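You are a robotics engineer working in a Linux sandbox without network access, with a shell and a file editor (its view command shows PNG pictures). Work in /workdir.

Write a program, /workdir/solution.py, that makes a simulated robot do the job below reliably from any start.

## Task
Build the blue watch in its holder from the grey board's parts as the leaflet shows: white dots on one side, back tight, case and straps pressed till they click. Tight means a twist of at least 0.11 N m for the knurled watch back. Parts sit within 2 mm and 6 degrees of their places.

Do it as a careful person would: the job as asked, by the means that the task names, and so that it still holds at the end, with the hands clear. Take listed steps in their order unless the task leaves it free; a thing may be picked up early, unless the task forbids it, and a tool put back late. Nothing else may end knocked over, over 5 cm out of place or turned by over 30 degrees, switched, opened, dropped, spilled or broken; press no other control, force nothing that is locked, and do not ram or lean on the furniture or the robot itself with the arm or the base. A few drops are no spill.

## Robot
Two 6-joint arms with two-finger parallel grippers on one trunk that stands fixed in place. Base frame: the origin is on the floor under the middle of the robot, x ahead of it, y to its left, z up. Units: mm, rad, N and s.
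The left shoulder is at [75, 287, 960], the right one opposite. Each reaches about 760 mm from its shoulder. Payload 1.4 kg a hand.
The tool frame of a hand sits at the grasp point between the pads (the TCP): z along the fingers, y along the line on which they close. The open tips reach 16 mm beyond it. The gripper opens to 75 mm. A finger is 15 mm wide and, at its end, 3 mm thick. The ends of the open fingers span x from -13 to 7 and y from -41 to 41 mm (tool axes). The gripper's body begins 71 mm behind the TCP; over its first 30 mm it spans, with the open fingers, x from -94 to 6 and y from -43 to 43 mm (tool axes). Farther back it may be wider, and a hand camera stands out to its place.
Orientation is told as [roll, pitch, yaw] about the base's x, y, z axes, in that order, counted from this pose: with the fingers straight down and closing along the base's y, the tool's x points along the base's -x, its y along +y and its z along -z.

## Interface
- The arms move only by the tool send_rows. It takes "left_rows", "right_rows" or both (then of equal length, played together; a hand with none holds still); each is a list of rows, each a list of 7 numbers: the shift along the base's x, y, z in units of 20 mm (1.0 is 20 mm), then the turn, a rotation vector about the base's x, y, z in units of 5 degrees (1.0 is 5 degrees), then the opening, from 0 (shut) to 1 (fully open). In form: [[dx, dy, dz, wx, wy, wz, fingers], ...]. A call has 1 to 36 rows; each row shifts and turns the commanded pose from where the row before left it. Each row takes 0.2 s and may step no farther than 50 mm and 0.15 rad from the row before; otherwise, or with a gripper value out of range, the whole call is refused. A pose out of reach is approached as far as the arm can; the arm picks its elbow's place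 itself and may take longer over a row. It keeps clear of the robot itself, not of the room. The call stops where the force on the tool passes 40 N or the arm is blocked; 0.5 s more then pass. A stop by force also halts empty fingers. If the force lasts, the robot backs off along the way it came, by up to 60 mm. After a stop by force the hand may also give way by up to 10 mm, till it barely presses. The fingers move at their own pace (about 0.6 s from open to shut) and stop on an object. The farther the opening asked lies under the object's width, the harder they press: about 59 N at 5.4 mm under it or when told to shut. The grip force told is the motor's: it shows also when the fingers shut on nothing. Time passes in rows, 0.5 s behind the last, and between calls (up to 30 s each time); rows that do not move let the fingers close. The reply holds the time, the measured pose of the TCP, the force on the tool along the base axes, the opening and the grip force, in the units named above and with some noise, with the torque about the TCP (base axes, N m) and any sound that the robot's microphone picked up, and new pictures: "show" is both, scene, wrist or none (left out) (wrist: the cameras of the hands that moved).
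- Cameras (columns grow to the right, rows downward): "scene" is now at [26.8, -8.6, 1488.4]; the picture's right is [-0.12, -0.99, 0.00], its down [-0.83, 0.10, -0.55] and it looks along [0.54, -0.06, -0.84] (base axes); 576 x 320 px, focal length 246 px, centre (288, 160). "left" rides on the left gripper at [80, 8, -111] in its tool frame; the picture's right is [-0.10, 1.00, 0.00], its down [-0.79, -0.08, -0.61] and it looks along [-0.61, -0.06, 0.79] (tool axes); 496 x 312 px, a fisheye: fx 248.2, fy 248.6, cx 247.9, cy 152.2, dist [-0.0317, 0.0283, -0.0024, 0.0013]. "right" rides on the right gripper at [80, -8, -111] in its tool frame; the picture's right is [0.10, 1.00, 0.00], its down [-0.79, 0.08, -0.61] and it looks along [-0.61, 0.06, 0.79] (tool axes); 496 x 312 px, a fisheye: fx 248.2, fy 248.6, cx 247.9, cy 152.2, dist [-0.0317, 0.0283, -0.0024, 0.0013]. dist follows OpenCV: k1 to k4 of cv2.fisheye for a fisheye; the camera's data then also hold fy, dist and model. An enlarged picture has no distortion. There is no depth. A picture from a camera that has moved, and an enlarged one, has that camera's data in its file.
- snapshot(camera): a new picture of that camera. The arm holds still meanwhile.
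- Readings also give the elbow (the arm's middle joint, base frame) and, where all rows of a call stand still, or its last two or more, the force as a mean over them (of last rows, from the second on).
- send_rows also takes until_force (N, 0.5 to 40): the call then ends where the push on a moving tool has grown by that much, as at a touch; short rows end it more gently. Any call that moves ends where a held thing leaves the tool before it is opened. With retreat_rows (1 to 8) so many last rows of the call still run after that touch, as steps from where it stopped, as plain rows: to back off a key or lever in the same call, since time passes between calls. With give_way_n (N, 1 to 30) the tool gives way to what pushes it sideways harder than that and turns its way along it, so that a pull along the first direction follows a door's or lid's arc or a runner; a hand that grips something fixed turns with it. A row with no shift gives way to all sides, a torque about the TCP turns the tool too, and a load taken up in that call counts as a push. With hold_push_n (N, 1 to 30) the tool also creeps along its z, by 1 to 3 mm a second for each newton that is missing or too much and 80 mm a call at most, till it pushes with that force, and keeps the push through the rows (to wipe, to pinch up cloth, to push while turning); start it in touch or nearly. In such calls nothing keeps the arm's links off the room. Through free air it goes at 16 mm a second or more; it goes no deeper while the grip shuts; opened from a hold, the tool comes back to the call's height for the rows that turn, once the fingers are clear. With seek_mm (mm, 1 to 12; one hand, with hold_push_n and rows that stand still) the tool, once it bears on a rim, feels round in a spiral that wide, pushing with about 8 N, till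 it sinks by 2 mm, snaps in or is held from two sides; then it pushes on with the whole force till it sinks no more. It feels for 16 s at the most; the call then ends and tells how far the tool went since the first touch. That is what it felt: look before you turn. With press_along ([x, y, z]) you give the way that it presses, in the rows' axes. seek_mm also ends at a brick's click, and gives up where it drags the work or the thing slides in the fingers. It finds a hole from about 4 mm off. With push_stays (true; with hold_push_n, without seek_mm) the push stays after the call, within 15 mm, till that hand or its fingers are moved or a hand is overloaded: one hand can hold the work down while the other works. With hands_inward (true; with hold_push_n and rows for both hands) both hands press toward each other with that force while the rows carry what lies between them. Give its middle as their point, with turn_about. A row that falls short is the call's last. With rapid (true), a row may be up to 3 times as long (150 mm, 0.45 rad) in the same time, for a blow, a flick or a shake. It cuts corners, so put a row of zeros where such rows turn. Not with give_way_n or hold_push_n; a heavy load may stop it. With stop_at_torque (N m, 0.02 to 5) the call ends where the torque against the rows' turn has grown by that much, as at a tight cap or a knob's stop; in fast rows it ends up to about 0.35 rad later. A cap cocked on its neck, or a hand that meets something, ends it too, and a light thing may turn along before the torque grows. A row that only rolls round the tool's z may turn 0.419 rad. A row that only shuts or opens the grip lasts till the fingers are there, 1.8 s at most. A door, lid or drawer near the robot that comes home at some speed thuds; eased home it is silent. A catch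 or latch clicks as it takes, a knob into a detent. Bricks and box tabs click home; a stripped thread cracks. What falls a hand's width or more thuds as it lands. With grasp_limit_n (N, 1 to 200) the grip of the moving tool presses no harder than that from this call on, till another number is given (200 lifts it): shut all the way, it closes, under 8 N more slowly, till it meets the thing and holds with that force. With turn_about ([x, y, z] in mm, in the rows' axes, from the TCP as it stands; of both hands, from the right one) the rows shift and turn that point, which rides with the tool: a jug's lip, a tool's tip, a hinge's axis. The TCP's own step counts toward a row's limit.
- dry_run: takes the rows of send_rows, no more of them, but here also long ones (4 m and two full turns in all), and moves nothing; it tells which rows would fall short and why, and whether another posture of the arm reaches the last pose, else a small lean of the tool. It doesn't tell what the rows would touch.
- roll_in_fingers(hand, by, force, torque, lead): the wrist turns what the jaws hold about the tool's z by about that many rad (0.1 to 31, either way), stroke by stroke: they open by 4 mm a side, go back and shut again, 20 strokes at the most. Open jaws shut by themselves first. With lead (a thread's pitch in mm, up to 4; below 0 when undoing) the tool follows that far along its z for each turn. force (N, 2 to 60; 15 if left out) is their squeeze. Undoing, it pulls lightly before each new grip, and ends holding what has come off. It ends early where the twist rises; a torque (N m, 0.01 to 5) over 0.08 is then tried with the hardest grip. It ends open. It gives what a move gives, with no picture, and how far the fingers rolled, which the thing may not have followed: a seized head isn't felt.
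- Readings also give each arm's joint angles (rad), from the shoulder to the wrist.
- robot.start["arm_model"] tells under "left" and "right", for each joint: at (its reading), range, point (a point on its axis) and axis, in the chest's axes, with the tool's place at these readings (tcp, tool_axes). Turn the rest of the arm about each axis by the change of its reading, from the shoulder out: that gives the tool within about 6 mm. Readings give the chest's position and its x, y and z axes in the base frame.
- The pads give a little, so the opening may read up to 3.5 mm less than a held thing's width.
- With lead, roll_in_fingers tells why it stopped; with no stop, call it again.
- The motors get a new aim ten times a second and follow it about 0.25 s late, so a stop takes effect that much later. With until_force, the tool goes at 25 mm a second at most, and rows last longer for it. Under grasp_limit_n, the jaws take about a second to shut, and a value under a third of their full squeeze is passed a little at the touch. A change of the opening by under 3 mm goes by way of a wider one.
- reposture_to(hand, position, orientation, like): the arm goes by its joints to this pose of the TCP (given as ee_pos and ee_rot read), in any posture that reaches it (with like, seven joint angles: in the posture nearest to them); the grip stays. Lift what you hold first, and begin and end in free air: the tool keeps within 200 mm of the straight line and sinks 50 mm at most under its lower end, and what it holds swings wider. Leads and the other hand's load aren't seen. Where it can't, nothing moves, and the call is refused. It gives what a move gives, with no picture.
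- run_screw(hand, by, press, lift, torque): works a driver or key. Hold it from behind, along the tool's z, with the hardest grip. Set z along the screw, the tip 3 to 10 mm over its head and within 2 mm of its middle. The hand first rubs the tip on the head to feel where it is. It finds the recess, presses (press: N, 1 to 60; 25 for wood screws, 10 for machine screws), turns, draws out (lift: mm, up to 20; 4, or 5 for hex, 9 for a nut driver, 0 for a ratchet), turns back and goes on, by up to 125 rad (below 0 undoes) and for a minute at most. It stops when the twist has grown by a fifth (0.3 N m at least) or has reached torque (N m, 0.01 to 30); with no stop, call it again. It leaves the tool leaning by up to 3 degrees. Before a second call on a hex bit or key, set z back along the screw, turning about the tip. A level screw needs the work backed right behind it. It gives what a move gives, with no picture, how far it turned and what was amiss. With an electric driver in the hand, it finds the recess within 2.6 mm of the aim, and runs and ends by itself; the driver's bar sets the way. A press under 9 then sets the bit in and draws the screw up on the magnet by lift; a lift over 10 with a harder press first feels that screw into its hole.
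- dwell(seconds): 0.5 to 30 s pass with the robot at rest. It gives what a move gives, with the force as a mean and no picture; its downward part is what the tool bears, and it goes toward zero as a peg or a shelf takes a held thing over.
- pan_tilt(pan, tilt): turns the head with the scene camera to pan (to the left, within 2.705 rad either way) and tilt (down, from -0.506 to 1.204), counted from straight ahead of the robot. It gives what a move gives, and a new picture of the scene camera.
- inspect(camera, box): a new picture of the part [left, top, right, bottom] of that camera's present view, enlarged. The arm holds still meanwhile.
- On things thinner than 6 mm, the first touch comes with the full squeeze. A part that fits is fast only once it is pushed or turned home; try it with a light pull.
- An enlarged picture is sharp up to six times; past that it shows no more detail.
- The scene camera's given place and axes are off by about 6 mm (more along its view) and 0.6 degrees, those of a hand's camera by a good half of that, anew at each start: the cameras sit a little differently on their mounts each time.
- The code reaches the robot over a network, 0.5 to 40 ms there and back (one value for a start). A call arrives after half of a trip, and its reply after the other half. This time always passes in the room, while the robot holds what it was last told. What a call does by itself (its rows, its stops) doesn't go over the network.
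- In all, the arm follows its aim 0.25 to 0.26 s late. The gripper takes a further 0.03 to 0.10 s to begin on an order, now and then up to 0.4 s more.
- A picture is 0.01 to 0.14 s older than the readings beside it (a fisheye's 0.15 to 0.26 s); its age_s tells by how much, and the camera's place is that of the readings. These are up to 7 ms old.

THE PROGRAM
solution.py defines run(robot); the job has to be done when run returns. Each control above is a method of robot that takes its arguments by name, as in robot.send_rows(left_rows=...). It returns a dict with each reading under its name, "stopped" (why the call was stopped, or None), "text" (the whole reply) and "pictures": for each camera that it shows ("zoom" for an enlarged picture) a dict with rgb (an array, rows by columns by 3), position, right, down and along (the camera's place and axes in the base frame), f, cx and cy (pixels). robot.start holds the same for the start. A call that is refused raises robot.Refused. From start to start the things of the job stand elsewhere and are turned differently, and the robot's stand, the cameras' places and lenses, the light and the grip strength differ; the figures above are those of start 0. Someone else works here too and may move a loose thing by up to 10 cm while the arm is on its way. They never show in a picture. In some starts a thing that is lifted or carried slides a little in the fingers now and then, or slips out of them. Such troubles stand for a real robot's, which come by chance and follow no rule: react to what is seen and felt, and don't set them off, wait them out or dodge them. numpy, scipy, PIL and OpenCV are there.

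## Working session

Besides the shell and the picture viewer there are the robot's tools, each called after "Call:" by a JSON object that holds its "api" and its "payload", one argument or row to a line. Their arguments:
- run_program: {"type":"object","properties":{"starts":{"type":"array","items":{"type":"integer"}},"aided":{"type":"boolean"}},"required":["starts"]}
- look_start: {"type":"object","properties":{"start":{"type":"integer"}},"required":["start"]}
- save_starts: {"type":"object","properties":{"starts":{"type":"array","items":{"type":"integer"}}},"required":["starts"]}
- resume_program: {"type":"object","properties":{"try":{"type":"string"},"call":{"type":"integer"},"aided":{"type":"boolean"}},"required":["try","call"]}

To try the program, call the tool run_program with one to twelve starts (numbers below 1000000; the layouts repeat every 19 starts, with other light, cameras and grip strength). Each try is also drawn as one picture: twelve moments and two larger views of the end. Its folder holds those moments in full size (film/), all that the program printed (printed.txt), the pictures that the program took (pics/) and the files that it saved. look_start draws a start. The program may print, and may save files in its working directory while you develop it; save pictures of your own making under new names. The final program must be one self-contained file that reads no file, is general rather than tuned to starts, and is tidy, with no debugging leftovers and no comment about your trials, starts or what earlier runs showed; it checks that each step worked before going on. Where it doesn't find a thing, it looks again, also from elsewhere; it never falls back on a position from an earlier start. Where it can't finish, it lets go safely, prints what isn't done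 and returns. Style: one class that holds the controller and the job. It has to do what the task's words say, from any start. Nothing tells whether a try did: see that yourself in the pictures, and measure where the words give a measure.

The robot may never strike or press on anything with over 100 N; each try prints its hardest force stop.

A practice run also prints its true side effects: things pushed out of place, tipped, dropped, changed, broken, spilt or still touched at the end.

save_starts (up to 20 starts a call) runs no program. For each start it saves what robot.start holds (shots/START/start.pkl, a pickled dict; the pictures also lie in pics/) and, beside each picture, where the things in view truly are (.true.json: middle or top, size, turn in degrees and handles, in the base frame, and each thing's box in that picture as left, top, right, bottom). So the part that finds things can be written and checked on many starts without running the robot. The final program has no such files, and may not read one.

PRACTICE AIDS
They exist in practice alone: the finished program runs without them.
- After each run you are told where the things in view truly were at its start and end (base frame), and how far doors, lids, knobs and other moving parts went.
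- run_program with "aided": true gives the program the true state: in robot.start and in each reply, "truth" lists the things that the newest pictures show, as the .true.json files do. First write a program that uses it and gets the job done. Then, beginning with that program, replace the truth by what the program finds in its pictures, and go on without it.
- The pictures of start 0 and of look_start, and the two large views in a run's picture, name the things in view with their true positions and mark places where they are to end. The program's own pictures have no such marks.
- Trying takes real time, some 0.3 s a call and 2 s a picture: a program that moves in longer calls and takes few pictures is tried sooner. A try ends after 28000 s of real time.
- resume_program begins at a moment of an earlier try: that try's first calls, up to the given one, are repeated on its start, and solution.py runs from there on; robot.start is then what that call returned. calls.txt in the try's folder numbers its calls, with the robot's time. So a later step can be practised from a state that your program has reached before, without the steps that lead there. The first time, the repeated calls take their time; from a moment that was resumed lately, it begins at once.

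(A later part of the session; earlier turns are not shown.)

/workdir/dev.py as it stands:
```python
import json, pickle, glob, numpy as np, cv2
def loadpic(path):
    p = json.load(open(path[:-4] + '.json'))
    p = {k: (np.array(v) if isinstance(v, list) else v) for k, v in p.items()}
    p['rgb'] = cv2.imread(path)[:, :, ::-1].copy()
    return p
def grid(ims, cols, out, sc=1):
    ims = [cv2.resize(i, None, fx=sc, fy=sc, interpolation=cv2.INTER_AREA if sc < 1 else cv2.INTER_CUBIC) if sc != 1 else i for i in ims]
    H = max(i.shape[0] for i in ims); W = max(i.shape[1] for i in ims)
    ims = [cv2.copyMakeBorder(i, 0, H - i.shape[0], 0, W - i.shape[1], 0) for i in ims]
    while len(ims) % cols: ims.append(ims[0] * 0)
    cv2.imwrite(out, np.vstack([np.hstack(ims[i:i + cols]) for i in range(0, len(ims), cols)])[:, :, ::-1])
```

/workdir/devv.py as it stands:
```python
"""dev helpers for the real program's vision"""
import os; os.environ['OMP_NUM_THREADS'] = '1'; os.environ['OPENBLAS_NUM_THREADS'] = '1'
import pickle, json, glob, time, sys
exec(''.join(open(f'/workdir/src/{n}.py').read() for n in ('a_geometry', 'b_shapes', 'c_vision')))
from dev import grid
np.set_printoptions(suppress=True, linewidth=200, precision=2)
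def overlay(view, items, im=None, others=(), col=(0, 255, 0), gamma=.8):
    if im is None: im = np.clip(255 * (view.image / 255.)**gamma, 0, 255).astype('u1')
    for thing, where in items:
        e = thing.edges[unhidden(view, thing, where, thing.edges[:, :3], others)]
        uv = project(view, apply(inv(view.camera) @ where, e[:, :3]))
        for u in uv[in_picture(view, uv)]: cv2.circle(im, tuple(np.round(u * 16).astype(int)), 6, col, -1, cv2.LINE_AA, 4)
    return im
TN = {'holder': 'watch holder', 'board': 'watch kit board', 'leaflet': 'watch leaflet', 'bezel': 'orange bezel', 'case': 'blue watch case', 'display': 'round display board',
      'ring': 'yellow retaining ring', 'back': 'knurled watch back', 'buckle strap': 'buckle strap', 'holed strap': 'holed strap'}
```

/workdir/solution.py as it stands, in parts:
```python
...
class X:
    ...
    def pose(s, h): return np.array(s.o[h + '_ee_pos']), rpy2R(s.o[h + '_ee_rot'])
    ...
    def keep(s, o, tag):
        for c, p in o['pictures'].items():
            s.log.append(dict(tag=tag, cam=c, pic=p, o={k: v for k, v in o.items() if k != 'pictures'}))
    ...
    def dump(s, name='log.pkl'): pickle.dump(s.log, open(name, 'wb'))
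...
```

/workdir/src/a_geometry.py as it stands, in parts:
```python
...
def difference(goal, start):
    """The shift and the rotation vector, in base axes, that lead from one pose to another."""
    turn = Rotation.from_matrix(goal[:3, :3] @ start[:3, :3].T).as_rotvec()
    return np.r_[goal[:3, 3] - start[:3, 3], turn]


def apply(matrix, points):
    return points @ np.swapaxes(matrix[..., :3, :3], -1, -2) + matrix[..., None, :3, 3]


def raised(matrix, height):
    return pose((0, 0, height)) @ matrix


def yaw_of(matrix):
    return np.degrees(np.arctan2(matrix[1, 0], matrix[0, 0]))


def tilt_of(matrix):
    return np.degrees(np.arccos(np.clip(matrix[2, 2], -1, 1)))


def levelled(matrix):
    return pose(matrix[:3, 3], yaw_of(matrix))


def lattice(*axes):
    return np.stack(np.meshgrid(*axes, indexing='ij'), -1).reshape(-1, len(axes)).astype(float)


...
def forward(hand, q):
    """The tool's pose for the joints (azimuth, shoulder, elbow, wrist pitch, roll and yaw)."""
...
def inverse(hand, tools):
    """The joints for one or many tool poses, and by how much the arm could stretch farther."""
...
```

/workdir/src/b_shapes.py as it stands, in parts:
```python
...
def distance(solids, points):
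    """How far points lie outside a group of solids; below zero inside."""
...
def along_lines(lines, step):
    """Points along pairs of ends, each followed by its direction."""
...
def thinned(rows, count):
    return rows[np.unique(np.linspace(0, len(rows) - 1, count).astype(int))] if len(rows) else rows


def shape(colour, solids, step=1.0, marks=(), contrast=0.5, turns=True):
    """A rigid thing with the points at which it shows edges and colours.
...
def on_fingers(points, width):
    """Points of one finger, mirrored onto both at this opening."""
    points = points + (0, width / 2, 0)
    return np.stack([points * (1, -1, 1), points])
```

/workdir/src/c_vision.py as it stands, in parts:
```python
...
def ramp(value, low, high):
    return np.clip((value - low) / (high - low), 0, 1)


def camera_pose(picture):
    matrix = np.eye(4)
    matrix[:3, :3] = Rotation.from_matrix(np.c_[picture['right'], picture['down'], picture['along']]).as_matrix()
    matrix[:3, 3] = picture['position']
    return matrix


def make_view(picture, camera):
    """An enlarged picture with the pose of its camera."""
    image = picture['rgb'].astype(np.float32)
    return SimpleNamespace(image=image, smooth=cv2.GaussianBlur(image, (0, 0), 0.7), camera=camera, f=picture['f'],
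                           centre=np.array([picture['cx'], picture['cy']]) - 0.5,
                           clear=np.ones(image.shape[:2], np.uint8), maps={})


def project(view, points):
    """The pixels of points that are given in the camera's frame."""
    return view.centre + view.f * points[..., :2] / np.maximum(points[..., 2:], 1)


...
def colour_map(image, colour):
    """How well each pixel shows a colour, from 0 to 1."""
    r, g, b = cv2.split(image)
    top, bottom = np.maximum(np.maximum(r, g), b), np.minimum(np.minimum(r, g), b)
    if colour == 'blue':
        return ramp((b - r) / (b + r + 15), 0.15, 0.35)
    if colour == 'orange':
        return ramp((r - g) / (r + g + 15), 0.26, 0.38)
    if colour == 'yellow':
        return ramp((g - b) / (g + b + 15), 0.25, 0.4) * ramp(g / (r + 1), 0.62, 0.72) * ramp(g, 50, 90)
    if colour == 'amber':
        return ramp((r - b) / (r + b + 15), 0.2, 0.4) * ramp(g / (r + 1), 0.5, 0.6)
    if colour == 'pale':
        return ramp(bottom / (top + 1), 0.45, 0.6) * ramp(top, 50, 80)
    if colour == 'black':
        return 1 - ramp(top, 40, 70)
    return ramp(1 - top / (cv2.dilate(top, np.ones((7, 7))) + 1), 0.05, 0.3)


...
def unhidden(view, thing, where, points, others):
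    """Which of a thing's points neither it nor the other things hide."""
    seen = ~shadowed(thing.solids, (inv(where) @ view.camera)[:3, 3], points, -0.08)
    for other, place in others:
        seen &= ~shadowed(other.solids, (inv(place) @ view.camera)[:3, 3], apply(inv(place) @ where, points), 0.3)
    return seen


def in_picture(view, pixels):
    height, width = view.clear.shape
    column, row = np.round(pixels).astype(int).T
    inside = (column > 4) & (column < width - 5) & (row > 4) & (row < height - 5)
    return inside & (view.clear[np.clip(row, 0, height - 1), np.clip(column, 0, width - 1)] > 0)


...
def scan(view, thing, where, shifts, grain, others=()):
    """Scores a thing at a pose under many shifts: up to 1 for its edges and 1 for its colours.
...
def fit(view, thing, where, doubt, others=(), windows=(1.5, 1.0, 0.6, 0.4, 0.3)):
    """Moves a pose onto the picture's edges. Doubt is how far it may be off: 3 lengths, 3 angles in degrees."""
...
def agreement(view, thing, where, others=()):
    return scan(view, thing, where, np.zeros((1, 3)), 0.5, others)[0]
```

```bash
cd /workdir && python3 - <<'E'
s=open('src/c_vision.py').read()
s=s.replace("return ramp((r - g) / (r + g + 15), 0.26, 0.38)","return ramp((r - g) / (r + g + 15), 0.18, 0.26) * ramp(r - g, 40, 70)")
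s=s.replace("return ramp((g - b) / (g + b + 15), 0.25, 0.4) * ramp(g / (r + 1), 0.62, 0.72) * ramp(g, 50, 90)","return ramp((g - b) / (g + b + 15), 0.1, 0.22) * ramp(g / (r + 1), 0.68, 0.76) * ramp(g, 40, 80)")
s+='''
def finger_shift(view, tool, width):
    """By how much, in tool axes, the camera sits off its assumed place, and the share of outline found."""
    edges = np.vstack([along_lines(list(zip(line, line[1:])), 1.0) for line in on_fingers(FINGER_OUTLINE, width)])
    fingers = SimpleNamespace(solids=[], edges=edges, paints=[])
    shifts = lattice(*[spread(10.5, 0.75)] * 3) @ tool[:3, :3].T
    where = pose(shifts[scan(view, fingers, tool, shifts, 1.0).argmax()]) @ tool
    where = fit(view, fingers, where, (3, 3, 3, 0.01, 0.01, 0.01), windows=(1.0, 0.6, 0.4, 0.4))
    return (inv(where) @ tool)[:3, 3], agreement(view, fingers, where)


def mask_fingers(view, tool, width):
    for sections in on_fingers(FINGER_SECTIONS, width):
        pixels = project(view, apply(inv(view.camera) @ tool, sections))
        for piece in (pixels[:2], pixels[1:]):
            cv2.fillConvexPoly(view.clear, cv2.convexHull(np.round(piece).reshape(-1, 2).astype(np.int32)), 0)
    view.clear = cv2.erode(view.clear, np.ones((7, 7), np.uint8))

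'''
open('src/c_vision.py','w').write(s)
E
cat > src/d_job.py <<'E'

# ----------------------------------------------------------------------------------- the job

def part(width, tips, home, seat, entry, grip=0.0, middle=0.0, turns=range(0, 360, 10)):
    """How a part is handled.

    width: between the fingers. tips: height of the fingertips over its underside. home: its rest
    on the board. seat: its pose in the holder. entry: the height over the seat at which it meets
    what guides it. grip, middle: where along its y the left and the right hand take it.
    turns: the angles from which the right hand can take it.
    """
    return SimpleNamespace(width=width, tips=tips, home=home and pose((*home, 14)), seat=seat, entry=entry,
                           grip=grip, middle=middle, turns=turns)


PARTS = {
    'bezel': part(42.4, 0.8, (55.5, 85), pose((0, 0, 13.6)), 3.5),
    'case': part(40.4, 6.5, None, pose((0, 0, 14.5)), 5.0, turns=[a + b for a in (90, 270) for b in range(-40, 41, 10)]),
    'display': part(35, 1.5, (55.5, -85), pose((0, 0, 16.3)), 10.2),
    'ring': part(35, 1.5, (-11.5, 85), pose((0, 0, 19.9)), 6.6),
    'back': part(41.6, 2.5, (-11.5, 10), pose((0, 0, 24.5)), 2.0),
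    'buckle strap': part(20, 0.6, (-12, -40), pose((0, -31.87, 20.8)), 3.9, -2.5, -34, (90, 270)),
    'holed strap': part(20, 0.6, (-62, 20), pose((0, 31.87, 20.8), 180), 3.9, -2.5, -45, (90, 270)),
}
HANDS = ('left', 'right')
PARKED = {'left': pose((230, 480, 1000)) @ DOWN, 'right': pose((200, -500, 1020)) @ DOWN}
TABLE = 780.0
CARRY_HEIGHT = TABLE + 58           # of the TCP: just over all that lies about, so that a slip does no harm
FULL_OPENING = 75.0
LYING_FLAT = (10, 10, 0.3, 0.2, 0.2, 10)
HAND_BODY = np.vstack([lattice([-94, -44, 6], [-43, 0, 43], [-71, -101]), lattice([60, 105], [-25, 25], [-90, -130])])


def hand_points(width):
    """Points on the fingers, the gripper's body and its camera."""
    tips = np.vstack([FINGER_SECTIONS[0] + share * (FINGER_SECTIONS[1] - FINGER_SECTIONS[0]) for share in (0, 0.25, 0.5, 1)])
    return np.vstack([*on_fingers(np.vstack([tips, (tips[:2] + tips[2:4]) / 2]), width), HAND_BODY])


def grasp(name, along, turn, lean):
    """The tool's pose on a part. It leans about the line on which the fingers close, one corner lowest."""
    contact = np.clip(0.6 - lean / 4, -3.5, 4.8)
    low_corner = max((6 - contact) * -np.sin(np.radians(lean)), (contact + 4.8) * np.sin(np.radians(lean)))
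    return pose((0, along, PARTS[name].tips + low_corner), turn, lean) @ DOWN @ pose((-contact, 0, -16))


class WatchBuilder:
    """The controller of both arms and the job that they do."""

    def __init__(self, robot):
        self.robot, self.reply = robot, robot.start
        self.offsets = {hand: np.zeros(6) for hand in HANDS}        # true joint angles minus read ones
        self.mounts = {hand: inv(self.reading(hand)) @ camera_pose(robot.start['pictures'][hand]) for hand in HANDS}
        self.openings = {hand: FULL_OPENING for hand in HANDS}
        self.places = {}                                            # poses of the things that lie on the table
        self.built = {}                                             # poses, in the holder, of the parts put in
        self.held = None                                            # the hand, its part and that part's pose in it

    # ---- moving

    def reading(self, hand):
        roll, pitch, yaw = np.degrees(self.reply[hand + '_ee_rot'])
        return pose(self.reply[hand + '_ee_pos'], yaw, pitch, roll) @ DOWN

    def joints(self, hand):
        return inverse(hand, self.reading(hand))[0] + self.offsets[hand]

    def tool(self, hand):
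        return forward(hand, self.joints(hand))

    def send(self, hand, steps, **options):
        """Sends steps (shifts and rotation vectors) as rows, and raises if the part in the hand is lost."""
        rows = [[*(step[:3] / 20), *(np.degrees(step[3:]) / 5), self.openings[hand] / FULL_OPENING] for step in steps]
        for first in range(0, len(rows), 36):
            chunk = np.array(rows[first:first + 36]).tolist()
            self.reply = self.robot.send_rows(**{hand + '_rows': chunk}, show='none', **options)
            if self.held and self.held.hand == hand and self.reply[hand + '_width'] < PARTS[self.held.name].width - 8:
                name, self.held = self.held.name, None
                raise RuntimeError(f'the {name} slipped out of the {hand} hand')
            if self.reply['stopped'] and not options:
                raise RuntimeError(f'the {hand} arm was stopped: {self.reply["stopped"]}')

    def follow(self, hand, path, pace=25.0, still=2, **options):
        """Moves through joint angles. The command keeps the lead over the arm that it has now."""
        steps, last = [], forward(hand, self.joints(hand) - self.offsets[hand])
        for q in path:
            goal = forward(hand, q - self.offsets[hand])
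            step = difference(goal, last)
            count = int(max(norm(step[:3]) / pace, norm(step[3:]) / 0.13)) + 1
            steps, last = steps + [step / count] * count, goal
        self.send(hand, steps + [np.zeros(6)] * still, **options)

    def move(self, hand, goal, **options):
        self.follow(hand, [inverse(hand, goal)[0]], **options)

    def rise(self, hand, height):
        """Goes straight up, leaning the tool toward the arm where it would not reach otherwise."""
        start = self.tool(hand)
        for _ in range(4):
            if self.tool(hand)[2, 3] > height - 4:
                return
            self.move(hand, raised(start, height - start[2, 3]), pace=12, still=1)

    def travel(self, hand, goal):
        """Rises clear of the things, swings over by the joints and sinks to the goal."""
        self.rise(hand, CARRY_HEIGHT)
        start, above = self.tool(hand), raised(goal, max(CARRY_HEIGHT - goal[2, 3], 0))
        q0, q1 = self.joints(hand), inverse(hand, above)[0]
        path = []
        for share in np.linspace(0, 1, int(np.abs(q1 - q0).max() / 0.1) + 2)[1:]:
            between = forward(hand, q0 + share * (q1 - q0))
            lowest = start[2, 3] + share * (above[2, 3] - start[2, 3])
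            path.append(inverse(hand, raised(between, max(lowest - between[2, 3], 0)))[0])
        self.follow(hand, path, pace=40)
        self.settle(hand, above, 2.5, 3)
        if above[2, 3] > goal[2, 3] + 1:
            self.settle(hand, goal, 2, 2)

    def settle(self, hand, goal, sideways, upright, point=(0, 0, 16), tries=14):
        """Corrects the command until a point of the tool rests within the tolerances of its goal.

        The first joint has play, so the last millimetres are left to the other five.
        """
        at = pose(point)
        for count in range(tries):
            q = self.joints(hand)
            now = forward(hand, q) @ at
            miss = difference(goal @ at, now)
            if norm(miss[:2]) < sideways and abs(miss[2]) < upright and norm(miss[3:]) < 0.012 + 0.006 * sideways:
                return True
            change = inverse(hand, goal)[0] - q
            if abs(change[0]) < 0.003:
                weights = np.array([1, 1, 1, 60, 60, 30])
                slopes = np.array([difference(forward(hand, q + step) @ at, now) * 1000 for step in np.eye(6)[1:] / 1000])
                change = np.r_[0, np.linalg.lstsq((slopes * weights).T, miss * weights, rcond=None)[0]]
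            self.follow(hand, [q + change * (1 if norm(miss[:3]) > 6 else 0.65)], pace=8, still=1)
        return False

    def set_fingers(self, hand, opening):
        self.openings[hand] = opening
        self.send(hand, [np.zeros(6)] * 3)

    def park(self, hand):
        if norm(self.tool(hand)[:3, 3] - PARKED[hand][:3, 3]) > 30:
            self.rise(hand, CARRY_HEIGHT + 40)
            self.travel(hand, PARKED[hand])

    # ---- looking

    def scene_view(self, centre, width):
        """The scene camera's enlarged picture, so many of its pixels wide, around a point."""
        whole = self.scene_picture
        size = np.array(whole['rgb'].shape[1::-1])
        x, y, z = apply(inv(camera_pose(whole)), np.array([centre], float))[0]
        extent = size * width / size[0]
        corner = np.clip(np.array([whole['cx'], whole['cy']]) + whole['f'] * np.array([x, y]) / z - extent / 2, 0, size - extent)
        picture = self.robot.inspect(camera='scene', box=np.r_[corner, corner + extent].tolist())['pictures']['zoom']
        return make_view(picture, camera_pose(picture))

    def hand_view(self, hand, centre, radius, masked=True):
        """A hand camera's enlarged picture of a ball around a point."""
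        whole, tool = self.robot.start['pictures'][hand], self.tool(hand)
        camera = tool @ self.mounts[hand]
        size = np.array(whole['rgb'].shape[1::-1])
        ray = apply(inv(camera), np.array([centre], float))[0]
        aside = ray[:2] / norm(ray[:2]) * np.arctan2(norm(ray[:2]), ray[2])
        extent = np.clip(2 * whole['f'] * np.arctan(radius / norm(ray)), size[0] / 6, size[1])
        corner = np.clip(np.array([whole['cx'], whole['cy']]) + whole['f'] * aside - extent / 2, 0, size - extent)
        view = make_view(self.robot.inspect(camera=hand, box=np.r_[corner, corner + extent].tolist())['pictures']['zoom'], camera)
        if masked:
            mask_fingers(view, tool, self.reply[hand + '_width'])
        return view

    def things(self, without=()):
        """The shapes and poses of all that lies on the table or in the holder."""
        poses = {**self.places, **{name: self.places['holder'] @ seat for name, seat in self.built.items()}}
        return [(SHAPES[name], where) for name, where in poses.items() if name not in without]

    def hiding(self, name):
        """The things that may hide parts of the named one."""
        others = [(thing, where) for thing, where in self.things((name, 'board', 'leaflet', 'holder'))
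                  if name not in self.places or norm(where[:2, 3] - self.places[name][:2, 3]) < 130]
        if self.held and self.held.name != name:
            others.append((SHAPES[self.held.name], self.tool(self.held.hand) @ self.held.pose))
        return others

    def survey(self):
        """Finds the holder, the board and the leaflet with the scene camera."""
        for hand in HANDS:
            self.park(hand)
        for pan, tilt, width in ((0, 1.05, 330), (0, 0.95, 420), (0.4, 1.0, 420), (-0.4, 1.0, 420)):
            self.reply = self.robot.pan_tilt(pan=pan, tilt=tilt)
            self.scene_picture = self.reply['pictures']['scene']
            centre = apply(pose(yaw=np.degrees(pan)), np.array([[520, 0, TABLE]]))[0]
            view = self.scene_view(centre, width)
            found = {name: search(view, SHAPES[name], [pose(centre, yaw) for yaw in range(0, 360, 6)], (200, 400),
                                  LYING_FLAT, tries=4) for name in ('holder', 'board')}
            if min(score for _, score in found.values()) > 1.5:
                self.places.update({name: levelled(where) for name, (where, _) in found.items()})
                guesses = [pose(self.places['holder'][:3, 3] + (90, 90, 0), yaw, -54) for yaw in spread(24, 4)]
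                self.places['leaflet'] = search(view, SHAPES['leaflet'], guesses, (100, 200), (10, 10, 0.3, 2, 2, 10))[0]
                return
        raise RuntimeError('the holder and the board are not to be seen')

    def ground(self, place):
        """The height of the table or the board at a place."""
        x, y, _ = apply(inv(self.places['board']), np.array([place], float))[0]
        return TABLE + (6 if abs(x) < 95 and abs(y) < 125 else 0)

    def spot(self, name, view=None):
        """Finds a part with the scene camera: on its rest, or else anywhere near."""
        thing, home = SHAPES[name], PARTS[name].home
        centre = self.places['board'][:3, 3]
        view = view or self.scene_view(centre, 192)
        if home is not None:
            where, score = search(view, thing, [self.places['board'] @ home], 8, LYING_FLAT, self.hiding(name), 1)
            if score > 1.0:
                self.places[name] = levelled(where)
                return
        for aside in (0, -250, 250):
            middle = centre + (0, aside, 3)
            view = self.scene_view(middle, 192) if aside else view
            guesses = [pose(middle, yaw) for yaw in (range(0, 360, 10) if thing.turns else [0])]
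            where, score = search(view, thing, guesses, (170, 290), LYING_FLAT, tries=5)
            if score > 1.1:
                ray = where[:3, 3] - view.camera[:3, 3]
                self.places[name] = pose(ray * (self.ground(where[:3, 3]) - where[2, 3]) / ray[2]) @ levelled(where)
                return
        raise RuntimeError(f'the {name} is not to be seen')

    def register(self, hand, name, view, reach, turn):
        """Corrects an arm's joint offsets by its camera's view of the holder or the board."""
        thing, known, others = SHAPES[name], self.places[name], self.hiding(name)
        leans = spread(turn / 2, 4) if turn > 6 else [0]
        guesses = [known @ pose((0, 0, z), yaw, pitch, roll)
                   for z in spread(reach / 4, 10) for yaw in spread(turn, 2.5) for pitch in leans for roll in leans]
        where, score = search(view, thing, guesses, reach, (reach,) * 3 + (turn + 1,) * 3, others, 1 + int(turn / 2))
        if score > 1.2:
            correction = known @ inv(where)
            self.offsets[hand] += inverse(hand, correction @ self.tool(hand))[0] - self.joints(hand)
            view.camera = correction @ view.camera
        return score > 1.2

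    def calibrate(self, hand, name):
        """Learns where a hand's camera sits against its fingers, and where the arm truly is."""
        centre = self.places[name][:3, 3]
        yaw, lean = (-60, -20) if hand == 'left' else (np.degrees(np.arctan2(*(centre - ARM_BASE[hand])[1::-1])), -20)
        back = pose(yaw=yaw)[:3, 0]
        self.openings[hand] = 45.0
        self.travel(hand, pose(centre - 45 * back + (0, 0, 120), yaw, lean) @ DOWN)
        for aside in (0, 30, -30):
            tool = self.tool(hand)
            view = self.hand_view(hand, apply(tool, np.array([[0, 0, 2]]))[0], 42, masked=False)
            shift, score = finger_shift(view, tool, self.reply[hand + '_width'])
            if score > 0.55:
                self.mounts[hand] = pose(shift) @ self.mounts[hand]
                break
            self.travel(hand, pose((0, aside, 0)) @ tool)
        else:
            raise RuntimeError(f'the {hand} fingers are not to be seen')
        for turn in (5, 9, 12):
            if self.register(hand, name, self.hand_view(hand, centre, 190), 40, turn):
                return
        raise RuntimeError(f'the {hand} camera does not find the {name}')

    def see(self, hand, name, reach):
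        """Measures a lying part with a hand's camera."""
        thing, known, others = SHAPES[name], self.places[name], self.hiding(name)
        view = self.hand_view(hand, apply(known, (thing.low + thing.high)[None] / 2)[0], thing.size / 2 + reach + 5)
        yaws = spread(0.6 * reach, 5) if thing.turns else [0]
        where, score = search(view, thing, [known @ pose((0, 0, z), yaw) for z in spread(reach / 4, 4) for yaw in yaws],
                              reach, (5, 5, 5, 3, 3, 5), others)
        if score < 1.5 and reach > 10:
            guesses = [levelled(known) @ pose((0, 0, z), yaw, pitch, roll) for z in (-6, 0, 6) for yaw in yaws
                       for pitch in spread(12, 12) for roll in spread(12, 12)]
            where, score = max((where, score), search(view, thing, guesses, reach, (5, 5, 5, 8, 8, 5), others, 6),
                               key=lambda found: found[1])
        if score < 1.15:
            raise RuntimeError(f'the {name} is not where it was')
        self.places[name] = levelled(where) if tilt_of(where) < 2.5 else where

    def see_held(self, view):
        """Measures the pose of the held part in the fingers."""
        thing, tool = SHAPES[self.held.name], self.tool(self.held.hand)
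        known = tool @ self.held.pose
        where, score = search(view, thing, [known], 2.5, (2, 2, 2, 2, 2, 2), tries=1)
        if score < 1.5:
            pivot = tool @ pose((0, 0, 14))
            guesses = [pivot @ pose((0, 0, z), pitch=lean) @ inv(pivot) @ known for z in spread(4, 2) for lean in spread(20, 5)]
            where, score = max((where, score), search(view, thing, guesses, 10, (3, 3, 3, 4, 4, 4)), key=lambda found: found[1])
        if score < 1.1:
            raise RuntimeError(f'the {self.held.name} does not sit in the fingers as it should')
        self.held.pose = inv(tool) @ where

    # ---- planning

    def strain(self, hand, tools):
        """A cost for each tool pose that grows toward the end of the arm's reach and of the wrist's range."""
        cost = 0
        for height in (0, 40):
            q, spare = inverse(hand, raised(tools, height))
            room = (WRIST_LIMITS - np.abs(q - self.offsets[hand])[..., 3:]).min(-1)
            cost = np.maximum(cost, np.where((spare < 5) | (room < 0.05), np.inf,
                                             4 * ramp(spare, 25, 5) ** 2 + 4 * ramp(room, 0.3, 0.05) ** 2))
        return cost

    def clearance(self, points, without):
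        """For each set of points, the least distance to the things."""
        least = np.full(points.shape[:-2], np.inf)
        for thing, where in self.things(without):
            local = apply(inv(where), points)
            near = (np.maximum(thing.low - local, local - thing.high).max(-1) < 30).any(-1)
            least[near] = np.minimum(least[near], distance(thing.solids, local[near]).min(-1))
        return least

    def opening_for(self, name):
        return PARTS[name].width + 12

    def grasps(self, hand, name, where):
        """The ways in which a hand can take a part at a pose, as poses of the tool on it, and their costs."""
        spec = PARTS[name]
        seat = self.places['holder'] @ spec.seat
        if hand == 'left':
            at_holder = -90 - yaw_of(seat) + yaw_of(self.places['holder'])
            turns, leans = [at_holder] if SHAPES[name].turns else spec.turns, range(0, -26, -5)
        else:
            turns, leans = spec.turns, range(-35, 26, 5)
        ways = lattice(turns, leans)
        tools = np.array([grasp(name, spec.grip if hand == 'left' else spec.middle, *way) for way in ways])
        cost = (ways[:, 1] / 20) ** 2 + self.strain(hand, where @ tools)
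        if hand == 'left':
            cost += self.strain(hand, seat @ np.array([grasp(name, spec.grip, at_holder, lean) for _, lean in ways]))
        return tools, cost

    def crowding(self, name, tools):
        """A cost for how near the open hand comes to other things on its way down to each pose."""
        points = hand_points(self.opening_for(name))
        lifted = apply(tools, points) + (0, 0, 3)
        room = self.clearance(lifted, (name,))
        ground = self.clearance(lifted + (0, 0, 8), (name,))
        return 30 * ramp(room, 2, -3) + 2 * ramp(ground, 9, 2) + 10 * ramp(self.clearance(lifted[:, -len(HAND_BODY):], ()), 25, 0)

    def relay_spots(self, name):
        """Poses on the table, near both arms, with room for a part and fingers around it, and their costs."""
        thing, holder = SHAPES[name], self.places['holder']
        middle = pose((0, PARTS[name].middle, 0))
        spots = np.array([pose((holder[0, 3] + x, y, TABLE), yaw) @ inv(middle) for x, y, yaw in
                          lattice([-76, -50, -25], spread(120, 20), range(0, 360, 15) if thing.turns else [0])])
        outline = apply(spots, thinned(thing.edges[:, :3], 80))
        room = np.minimum(self.clearance(outline, (name,)), outline[..., 0].min(-1) - (holder[0, 3] - 115))
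        cost = 6 * ramp(room, 35, 12) ** 2 + np.array([self.grasps('left', name, spot)[1].min() if free > 12 else np.inf
                                                       for spot, free in zip(spots, room)])
        return spots[room > 12], cost[room > 12]

    def plan(self, hand, name):
        """The best grasp on a part where it lies, its cost and, for the right hand, where to put the part."""
        tools, cost = self.grasps(hand, name, self.places[name])
        tools, cost = tools[cost < np.inf], cost[cost < np.inf]
        if not len(tools):
            return None, np.inf, None
        cost += self.crowding(name, self.places[name] @ tools)
        if hand == 'left':
            return tools[cost.argmin()], cost.min(), None
        spots, spot_cost = self.relay_spots(name)
        if not SHAPES[name].turns:
            spots = np.concatenate([spots @ pose(yaw=yaw) for yaw in range(0, 360, 20)])
            spot_cost = np.tile(spot_cost, 18)
        cost = cost + np.minimum(spot_cost, 40)[:, None] + self.strain(hand, spots[:, None] @ tools)
        spot, way = np.unravel_index(cost.argmin(), cost.shape)
        return tools[way], cost.min(), spots[spot]

    # ---- handling

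    def take(self, hand, name):
        """Grips a lying part and lifts it. Gives the relay spot that goes with the grip."""
        self.openings[hand] = self.opening_for(name)
        for height, reach in ((45, 25), (14, 8)):
            tool, cost, spot = self.plan(hand, name)
            if cost == np.inf:
                raise RuntimeError(f'the {hand} hand cannot get at the {name}')
            self.travel(hand, raised(self.places[name] @ tool, height))
            self.see(hand, name, reach)
        goal = self.places[name] @ tool
        self.settle(hand, raised(goal, 4), 1.2, 2)
        self.settle(hand, goal, 1.0, 0.5)
        self.set_fingers(hand, 0.0)
        if abs(self.reply[hand + '_width'] - PARTS[name].width + 1.5) > 4:
            raise RuntimeError(f'the {hand} hand missed the {name}')
        where = inv(self.tool(hand)) @ self.places.pop(name)
        centred = pose((0, -(where @ inv(tool) @ tool)[1, 3], 0)) @ where
        self.held = SimpleNamespace(hand=hand, name=name, pose=centred)
        self.rise(hand, CARRY_HEIGHT)
        return spot

    def let_go(self, spare=8):
        hand, name, where = self.held.hand, self.held.name, self.tool(self.held.hand) @ self.held.pose
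        self.held = None
        self.set_fingers(hand, PARTS[name].width + spare)
        return where

    def put_down(self, spot):
        """Sets the held part on the table, feeling for it."""
        hand, name = self.held.hand, self.held.name
        self.travel(hand, raised(spot, 8) @ inv(self.held.pose))
        for _ in range(5):
            before = self.tool(hand)
            self.move(hand, raised(before, -7), pace=3, still=1)
            if before[2, 3] - self.tool(hand)[2, 3] < 2.5:
                break
        where = self.let_go()
        self.places[name] = pose((*where[:2, 3], self.ground(where[:3, 3])), yaw_of(where))
        self.rise(hand, CARRY_HEIGHT)

    def fetch(self, name):
        """Gets a part into the left hand, by way of the right one where that is needed."""
        for _ in range(3):
            if self.plan('left', name)[1] < 12:
                break
            self.park('left')
            self.put_down(self.take('right', name))
            self.park('right')
        self.take('left', name)

    def seat(self, name):
        return self.places['holder'] @ PARTS[name].seat

    def hover(self, name, height, tolerance):
        """Brings the held part over its seat, checking holder and part by the camera."""
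        for count in range(7):
            if not SHAPES[name].turns:
                self.held.pose = self.held.pose @ pose(yaw=-90 - yaw_of(inv(self.held.pose) @ DOWN) + 180 * 0) if False else self.held.pose @ pose(yaw=yaw_of(inv(self.held.pose) @ DOWN) + 90)
            goal = raised(self.seat(name), height)
            if count:
                miss = difference(goal, self.tool('left') @ self.held.pose)
                if norm(miss[:2]) < tolerance + 0.1 and abs(miss[2]) < 2.5 * tolerance and norm(miss[3:]) < 0.02 + 0.01 * tolerance:
                    return
                self.settle('left', goal @ inv(self.held.pose), tolerance, 2 * tolerance, self.held.pose[:3, 3])
            elif tolerance > 1:
                self.travel('left', goal @ inv(self.held.pose))
            else:
                self.settle('left', goal @ inv(self.held.pose), tolerance, 2 * tolerance, self.held.pose[:3, 3])
            view = self.hand_view('left', goal[:3, 3] - (0, 0, height / 2), 62)
            if not self.register('left', 'holder', view, 8 if tolerance > 1 else 3, 0):
                raise RuntimeError('the holder is not where it was')
            self.see_held(view)

E
cat > hooks.py <<'E'

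# ============ dev hooks
import pickle, os, time, sys, traceback
np.set_printoptions(suppress=True, linewidth=200, precision=2)
LOG = open('dev.txt', 'w'); NPIC = [0]
def log(*a): print(*a, file=LOG, flush=True)
def fmt(M): return f'{M[:3, 3].round(2)} rpy{Rotation.from_matrix(M[:3, :3]).as_euler("xyz", degrees=True).round(1)}'
def draw(view, thing, where, others, col=(0, 255, 0)):
    if not hasattr(view, 'im'): view.im = np.clip(255 * (view.image / 255.)**.8, 0, 255).astype('u1'); NPIC[0] += 1; view.n = NPIC[0]; view.rec = []
    e = thing.edges[unhidden(view, thing, where, thing.edges[:, :3], others)]
    uv = project(view, apply(inv(view.camera) @ where, e[:, :3]))
    for u in uv[in_picture(view, uv)]: cv2.circle(view.im, tuple(np.round(u * 16).astype(int)), 6, col, -1, cv2.LINE_AA, 4)
    os.makedirs('v', exist_ok=True); cv2.imwrite(f'v/{view.n:03}.jpg', view.im[:, :, ::-1], [1, 92])
NAMES = {id(v): k for k, v in SHAPES.items()}
_search = search
def search(view, thing, guesses, reach, doubt, others=(), tries=3):
    t = time.time(); where, score = _search(view, thing, guesses, reach, doubt, others, tries); draw(view, thing, where, others, (0, 255, 0) if NAMES.get(id(thing)) not in ('holder', 'board') else (255, 0, 255))
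    log(f'   [{view.n}] search {NAMES.get(id(thing))} n={len(guesses)} r={reach} score {score:.2f} {fmt(where)} moved {(where - guesses[len(guesses) // 2])[:3, 3].round(2)} {time.time() - t:.1f}s')
    view.rec.append(dict(name=NAMES.get(id(thing)), where=where, camera=view.camera.copy(), guesses=guesses, reach=reach, doubt=doubt, tries=tries, score=score, others=[(NAMES.get(id(o)), w) for o, w in others]))
    pickle.dump(dict(image=view.image.astype('u1'), f=view.f, centre=view.centre, clear=view.clear, rec=view.rec), open(f'v/{view.n:03}.pkl', 'wb'))
    return where, score
class Spy:
    def __init__(s, robot): s.r = robot; s.start = robot.start; s.Refused = robot.Refused; s.n = 0
    def __getattr__(s, k):
        def f(**kw):
            o = getattr(s.r, k)(**kw); s.n += 1
            snd = {a: b for a, b in o.items() if 'sound' in a or 'heard' in a}
            if o.get('stopped') or snd or k not in ('send_rows', 'inspect', 'pan_tilt') or len(kw) > 2: log(f'  call {s.n} {k}', {a: b for a, b in kw.items() if 'rows' not in a}, 'stopped:', o.get('stopped'), snd)
            return o
        return f
def traced(name):
    f = getattr(WatchBuilder, name)
    def g(self, *a, **k):
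        n0 = self.robot.n
        if name != 'settle': log(f'{name}', *[x for x in a if isinstance(x, (str, int, float))], f'@call {n0} t={self.reply["t"]}')
        r = f(self, *a, **k)
        if name == 'settle' and a[2] < 1.5: at = pose(a[4] if len(a) > 4 else (0, 0, 16)); log(f'  settle {r} in {self.robot.n - n0}: miss {difference(a[1] @ at, self.tool(a[0]) @ at) * [1, 1, 1, 57, 57, 57]}')
        if name in ('take', 'hover'): log('  held', fmt(self.held.pose), 'w', self.reply[self.held.hand + '_width'], self.reply[self.held.hand + '_grasp_force'], 'tool', fmt(self.tool(self.held.hand) @ DOWN))
        if name == 'calibrate': log('  offsets', np.degrees(self.offsets[a[0]]), 'mount', self.mounts[a[0]][:3, 3])
        return r
    setattr(WatchBuilder, name, g)
for n in 'survey spot calibrate take put_down hover settle let_go insert press screw verify recover'.split():
    if hasattr(WatchBuilder, n): traced(n)
def checkpoint(b, tag):
    pickle.dump({**{k: v for k, v in b.__dict__.items() if k != 'robot'}, 'start': b.robot.start}, open(f'state_{b.robot.n}.pkl', 'wb')); log(f'CHECKPOINT {tag} call {b.robot.n}')
def restore(robot, path):
    d = pickle.load(open(path, 'rb')); spy = Spy(robot); spy.n = int(path.split('_')[-1][:-4]); b = WatchBuilder.__new__(WatchBuilder)
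    spy.start = d.pop('start'); b.__dict__.update(d); b.robot = spy; return b
E
cat > mk.sh <<'E'
#!/bin/bash
# ./mk.sh x.py : dev build ; ./mk.sh : final build
cd /workdir
if [ -n "$1" ]; then cat src/[a-z]_*.py hooks.py "$1" > solution.py; else cat src/[a-z]_*.py > solution.py; fi
python3 -m py_compile solution.py
E
chmod +x mk.sh; python3 - <<'E'
s=open('/workdir/src/d_job.py').read()
a=s.index("                self.held.pose = self.held.pose @ pose(yaw=-90 - yaw_of"); b=s.index("\n",a)
s=s[:a]+"                self.held.pose = self.held.pose @ pose(yaw=yaw_of(inv(self.held.pose) @ DOWN) + 90)"+s[b:]
s=s.replace("""        centred = pose((0, -(where @ inv(tool) @ tool)[1, 3], 0)) @ where
""","""        centred = pose((0, -where[1, 3], 0)) @ where
""")
open('/workdir/src/d_job.py','w').write(s)
E
cat > x1.py <<'E'
def run(robot):
    b = WatchBuilder(Spy(robot))
    b.survey(); view = b.scene_view(b.places['board'][:3, 3], 192)
    for n in PARTS: b.spot(n, view)
    b.calibrate('left', 'holder'); b.park('left'); b.calibrate('right', 'board'); checkpoint(b, 'calibrated')
    b.fetch('bezel'); checkpoint(b, 'bezel held')
    b.hover('bezel', 18, 1.5); b.hover('bezel', 5, .3); checkpoint(b, 'bezel hover')
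E
./mk.sh x1.py
```

```text
(no output)
```

Call:
{"api": "run_program", "payload": {
  "starts": [2]
}}

```text
start 2: the program crashed; ended at 75 s after 46 calls; force stops 0; side effects: wa bezel is still touched; picture: runs/018_start2/film.png
truly, at the start (base frame, mm): orange bezel middle [510.0, -40.0, 797.0], turned -90.0 degrees; round display board middle [510.0, -210.0, 798.0], turned -90.0 degrees; yellow retaining ring middle [443.0, -40.0, 797.0], turned -90.0 degrees; blue watch case middle [477.0, -375.0, 786.0], turned -160.0 degrees; knurled watch back middle [443.0, -115.0, 798.0], turned -90.0 degrees; buckle strap middle [443.0, -199.0, 797.0], turned -90.0 degrees; holed strap middle [393.0, -152.0, 797.0], turned 90.0 degrees; watch holder middle [410.0, 160.0, 793.0], turned -90.0 degrees; watch kit board middle [455.0, -125.0, 787.0], turned -90.0 degrees; watch leaflet middle [596.0, 244.0, 913.0], turned -87.0 degrees
truly, at the end (base frame, mm): orange bezel middle [412.0, 157.0, 818.0], turned -140.0 degrees; round display board middle [510.0, -210.0, 798.0], turned -90.0 degrees; yellow retaining ring middle [443.0, -40.0, 797.0], turned -90.0 degrees; blue watch case middle [477.0, -375.0, 786.0], turned -160.0 degrees; knurled watch back middle [443.0, -115.0, 798.0], turned -90.0 degrees; buckle strap middle [443.0, -199.0, 797.0], turned -90.0 degrees; holed strap middle [393.0, -152.0, 797.0], turned 90.0 degrees; watch holder middle [410.0, 160.0, 793.0], turned -90.0 degrees; watch kit board middle [455.0, -125.0, 787.0], turned -90.0 degrees; watch leaflet middle [596.0, 244.0, 913.0], turned -87.0 degrees; circuit board middle [640.0, -150.0, 790.0], turned -90.0 degrees; open watch head middle [640.0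, -150.0, 789.0], turned -90.0 degrees; circuit board middle [635.0, -205.0, 790.0], turned -55.0 degrees; open watch head middle [635.0, -205.0, 789.0], turned -90.0 degrees; case back middle [630.0, -270.0, 785.0], turned -90.0 degrees; antistatic brush middle [669.0, -75.0, 786.0], turned 0.0 degrees
Traceback (most recent call last):
  File "solution.py", line 970, in run
    b.hover('bezel', 18, 1.5); b.hover('bezel', 5, .3); checkpoint(b, 'bezel hover')
    ~~~~~~~^^^^^^^^^^^^^^^^^^
  File "solution.py", line 951, in g
    r = f(self, *a, **k)
  File "solution.py", line 914, in hover
    self.see_held(view)
    ~~~~~~~~~~~~~^^^^^^
  File "solution.py", line 761, in see_held
    raise RuntimeError(f'the {self.held.name} does not sit in the fingers as it should')
RuntimeError: the bezel does not sit in the fingers as it should
```

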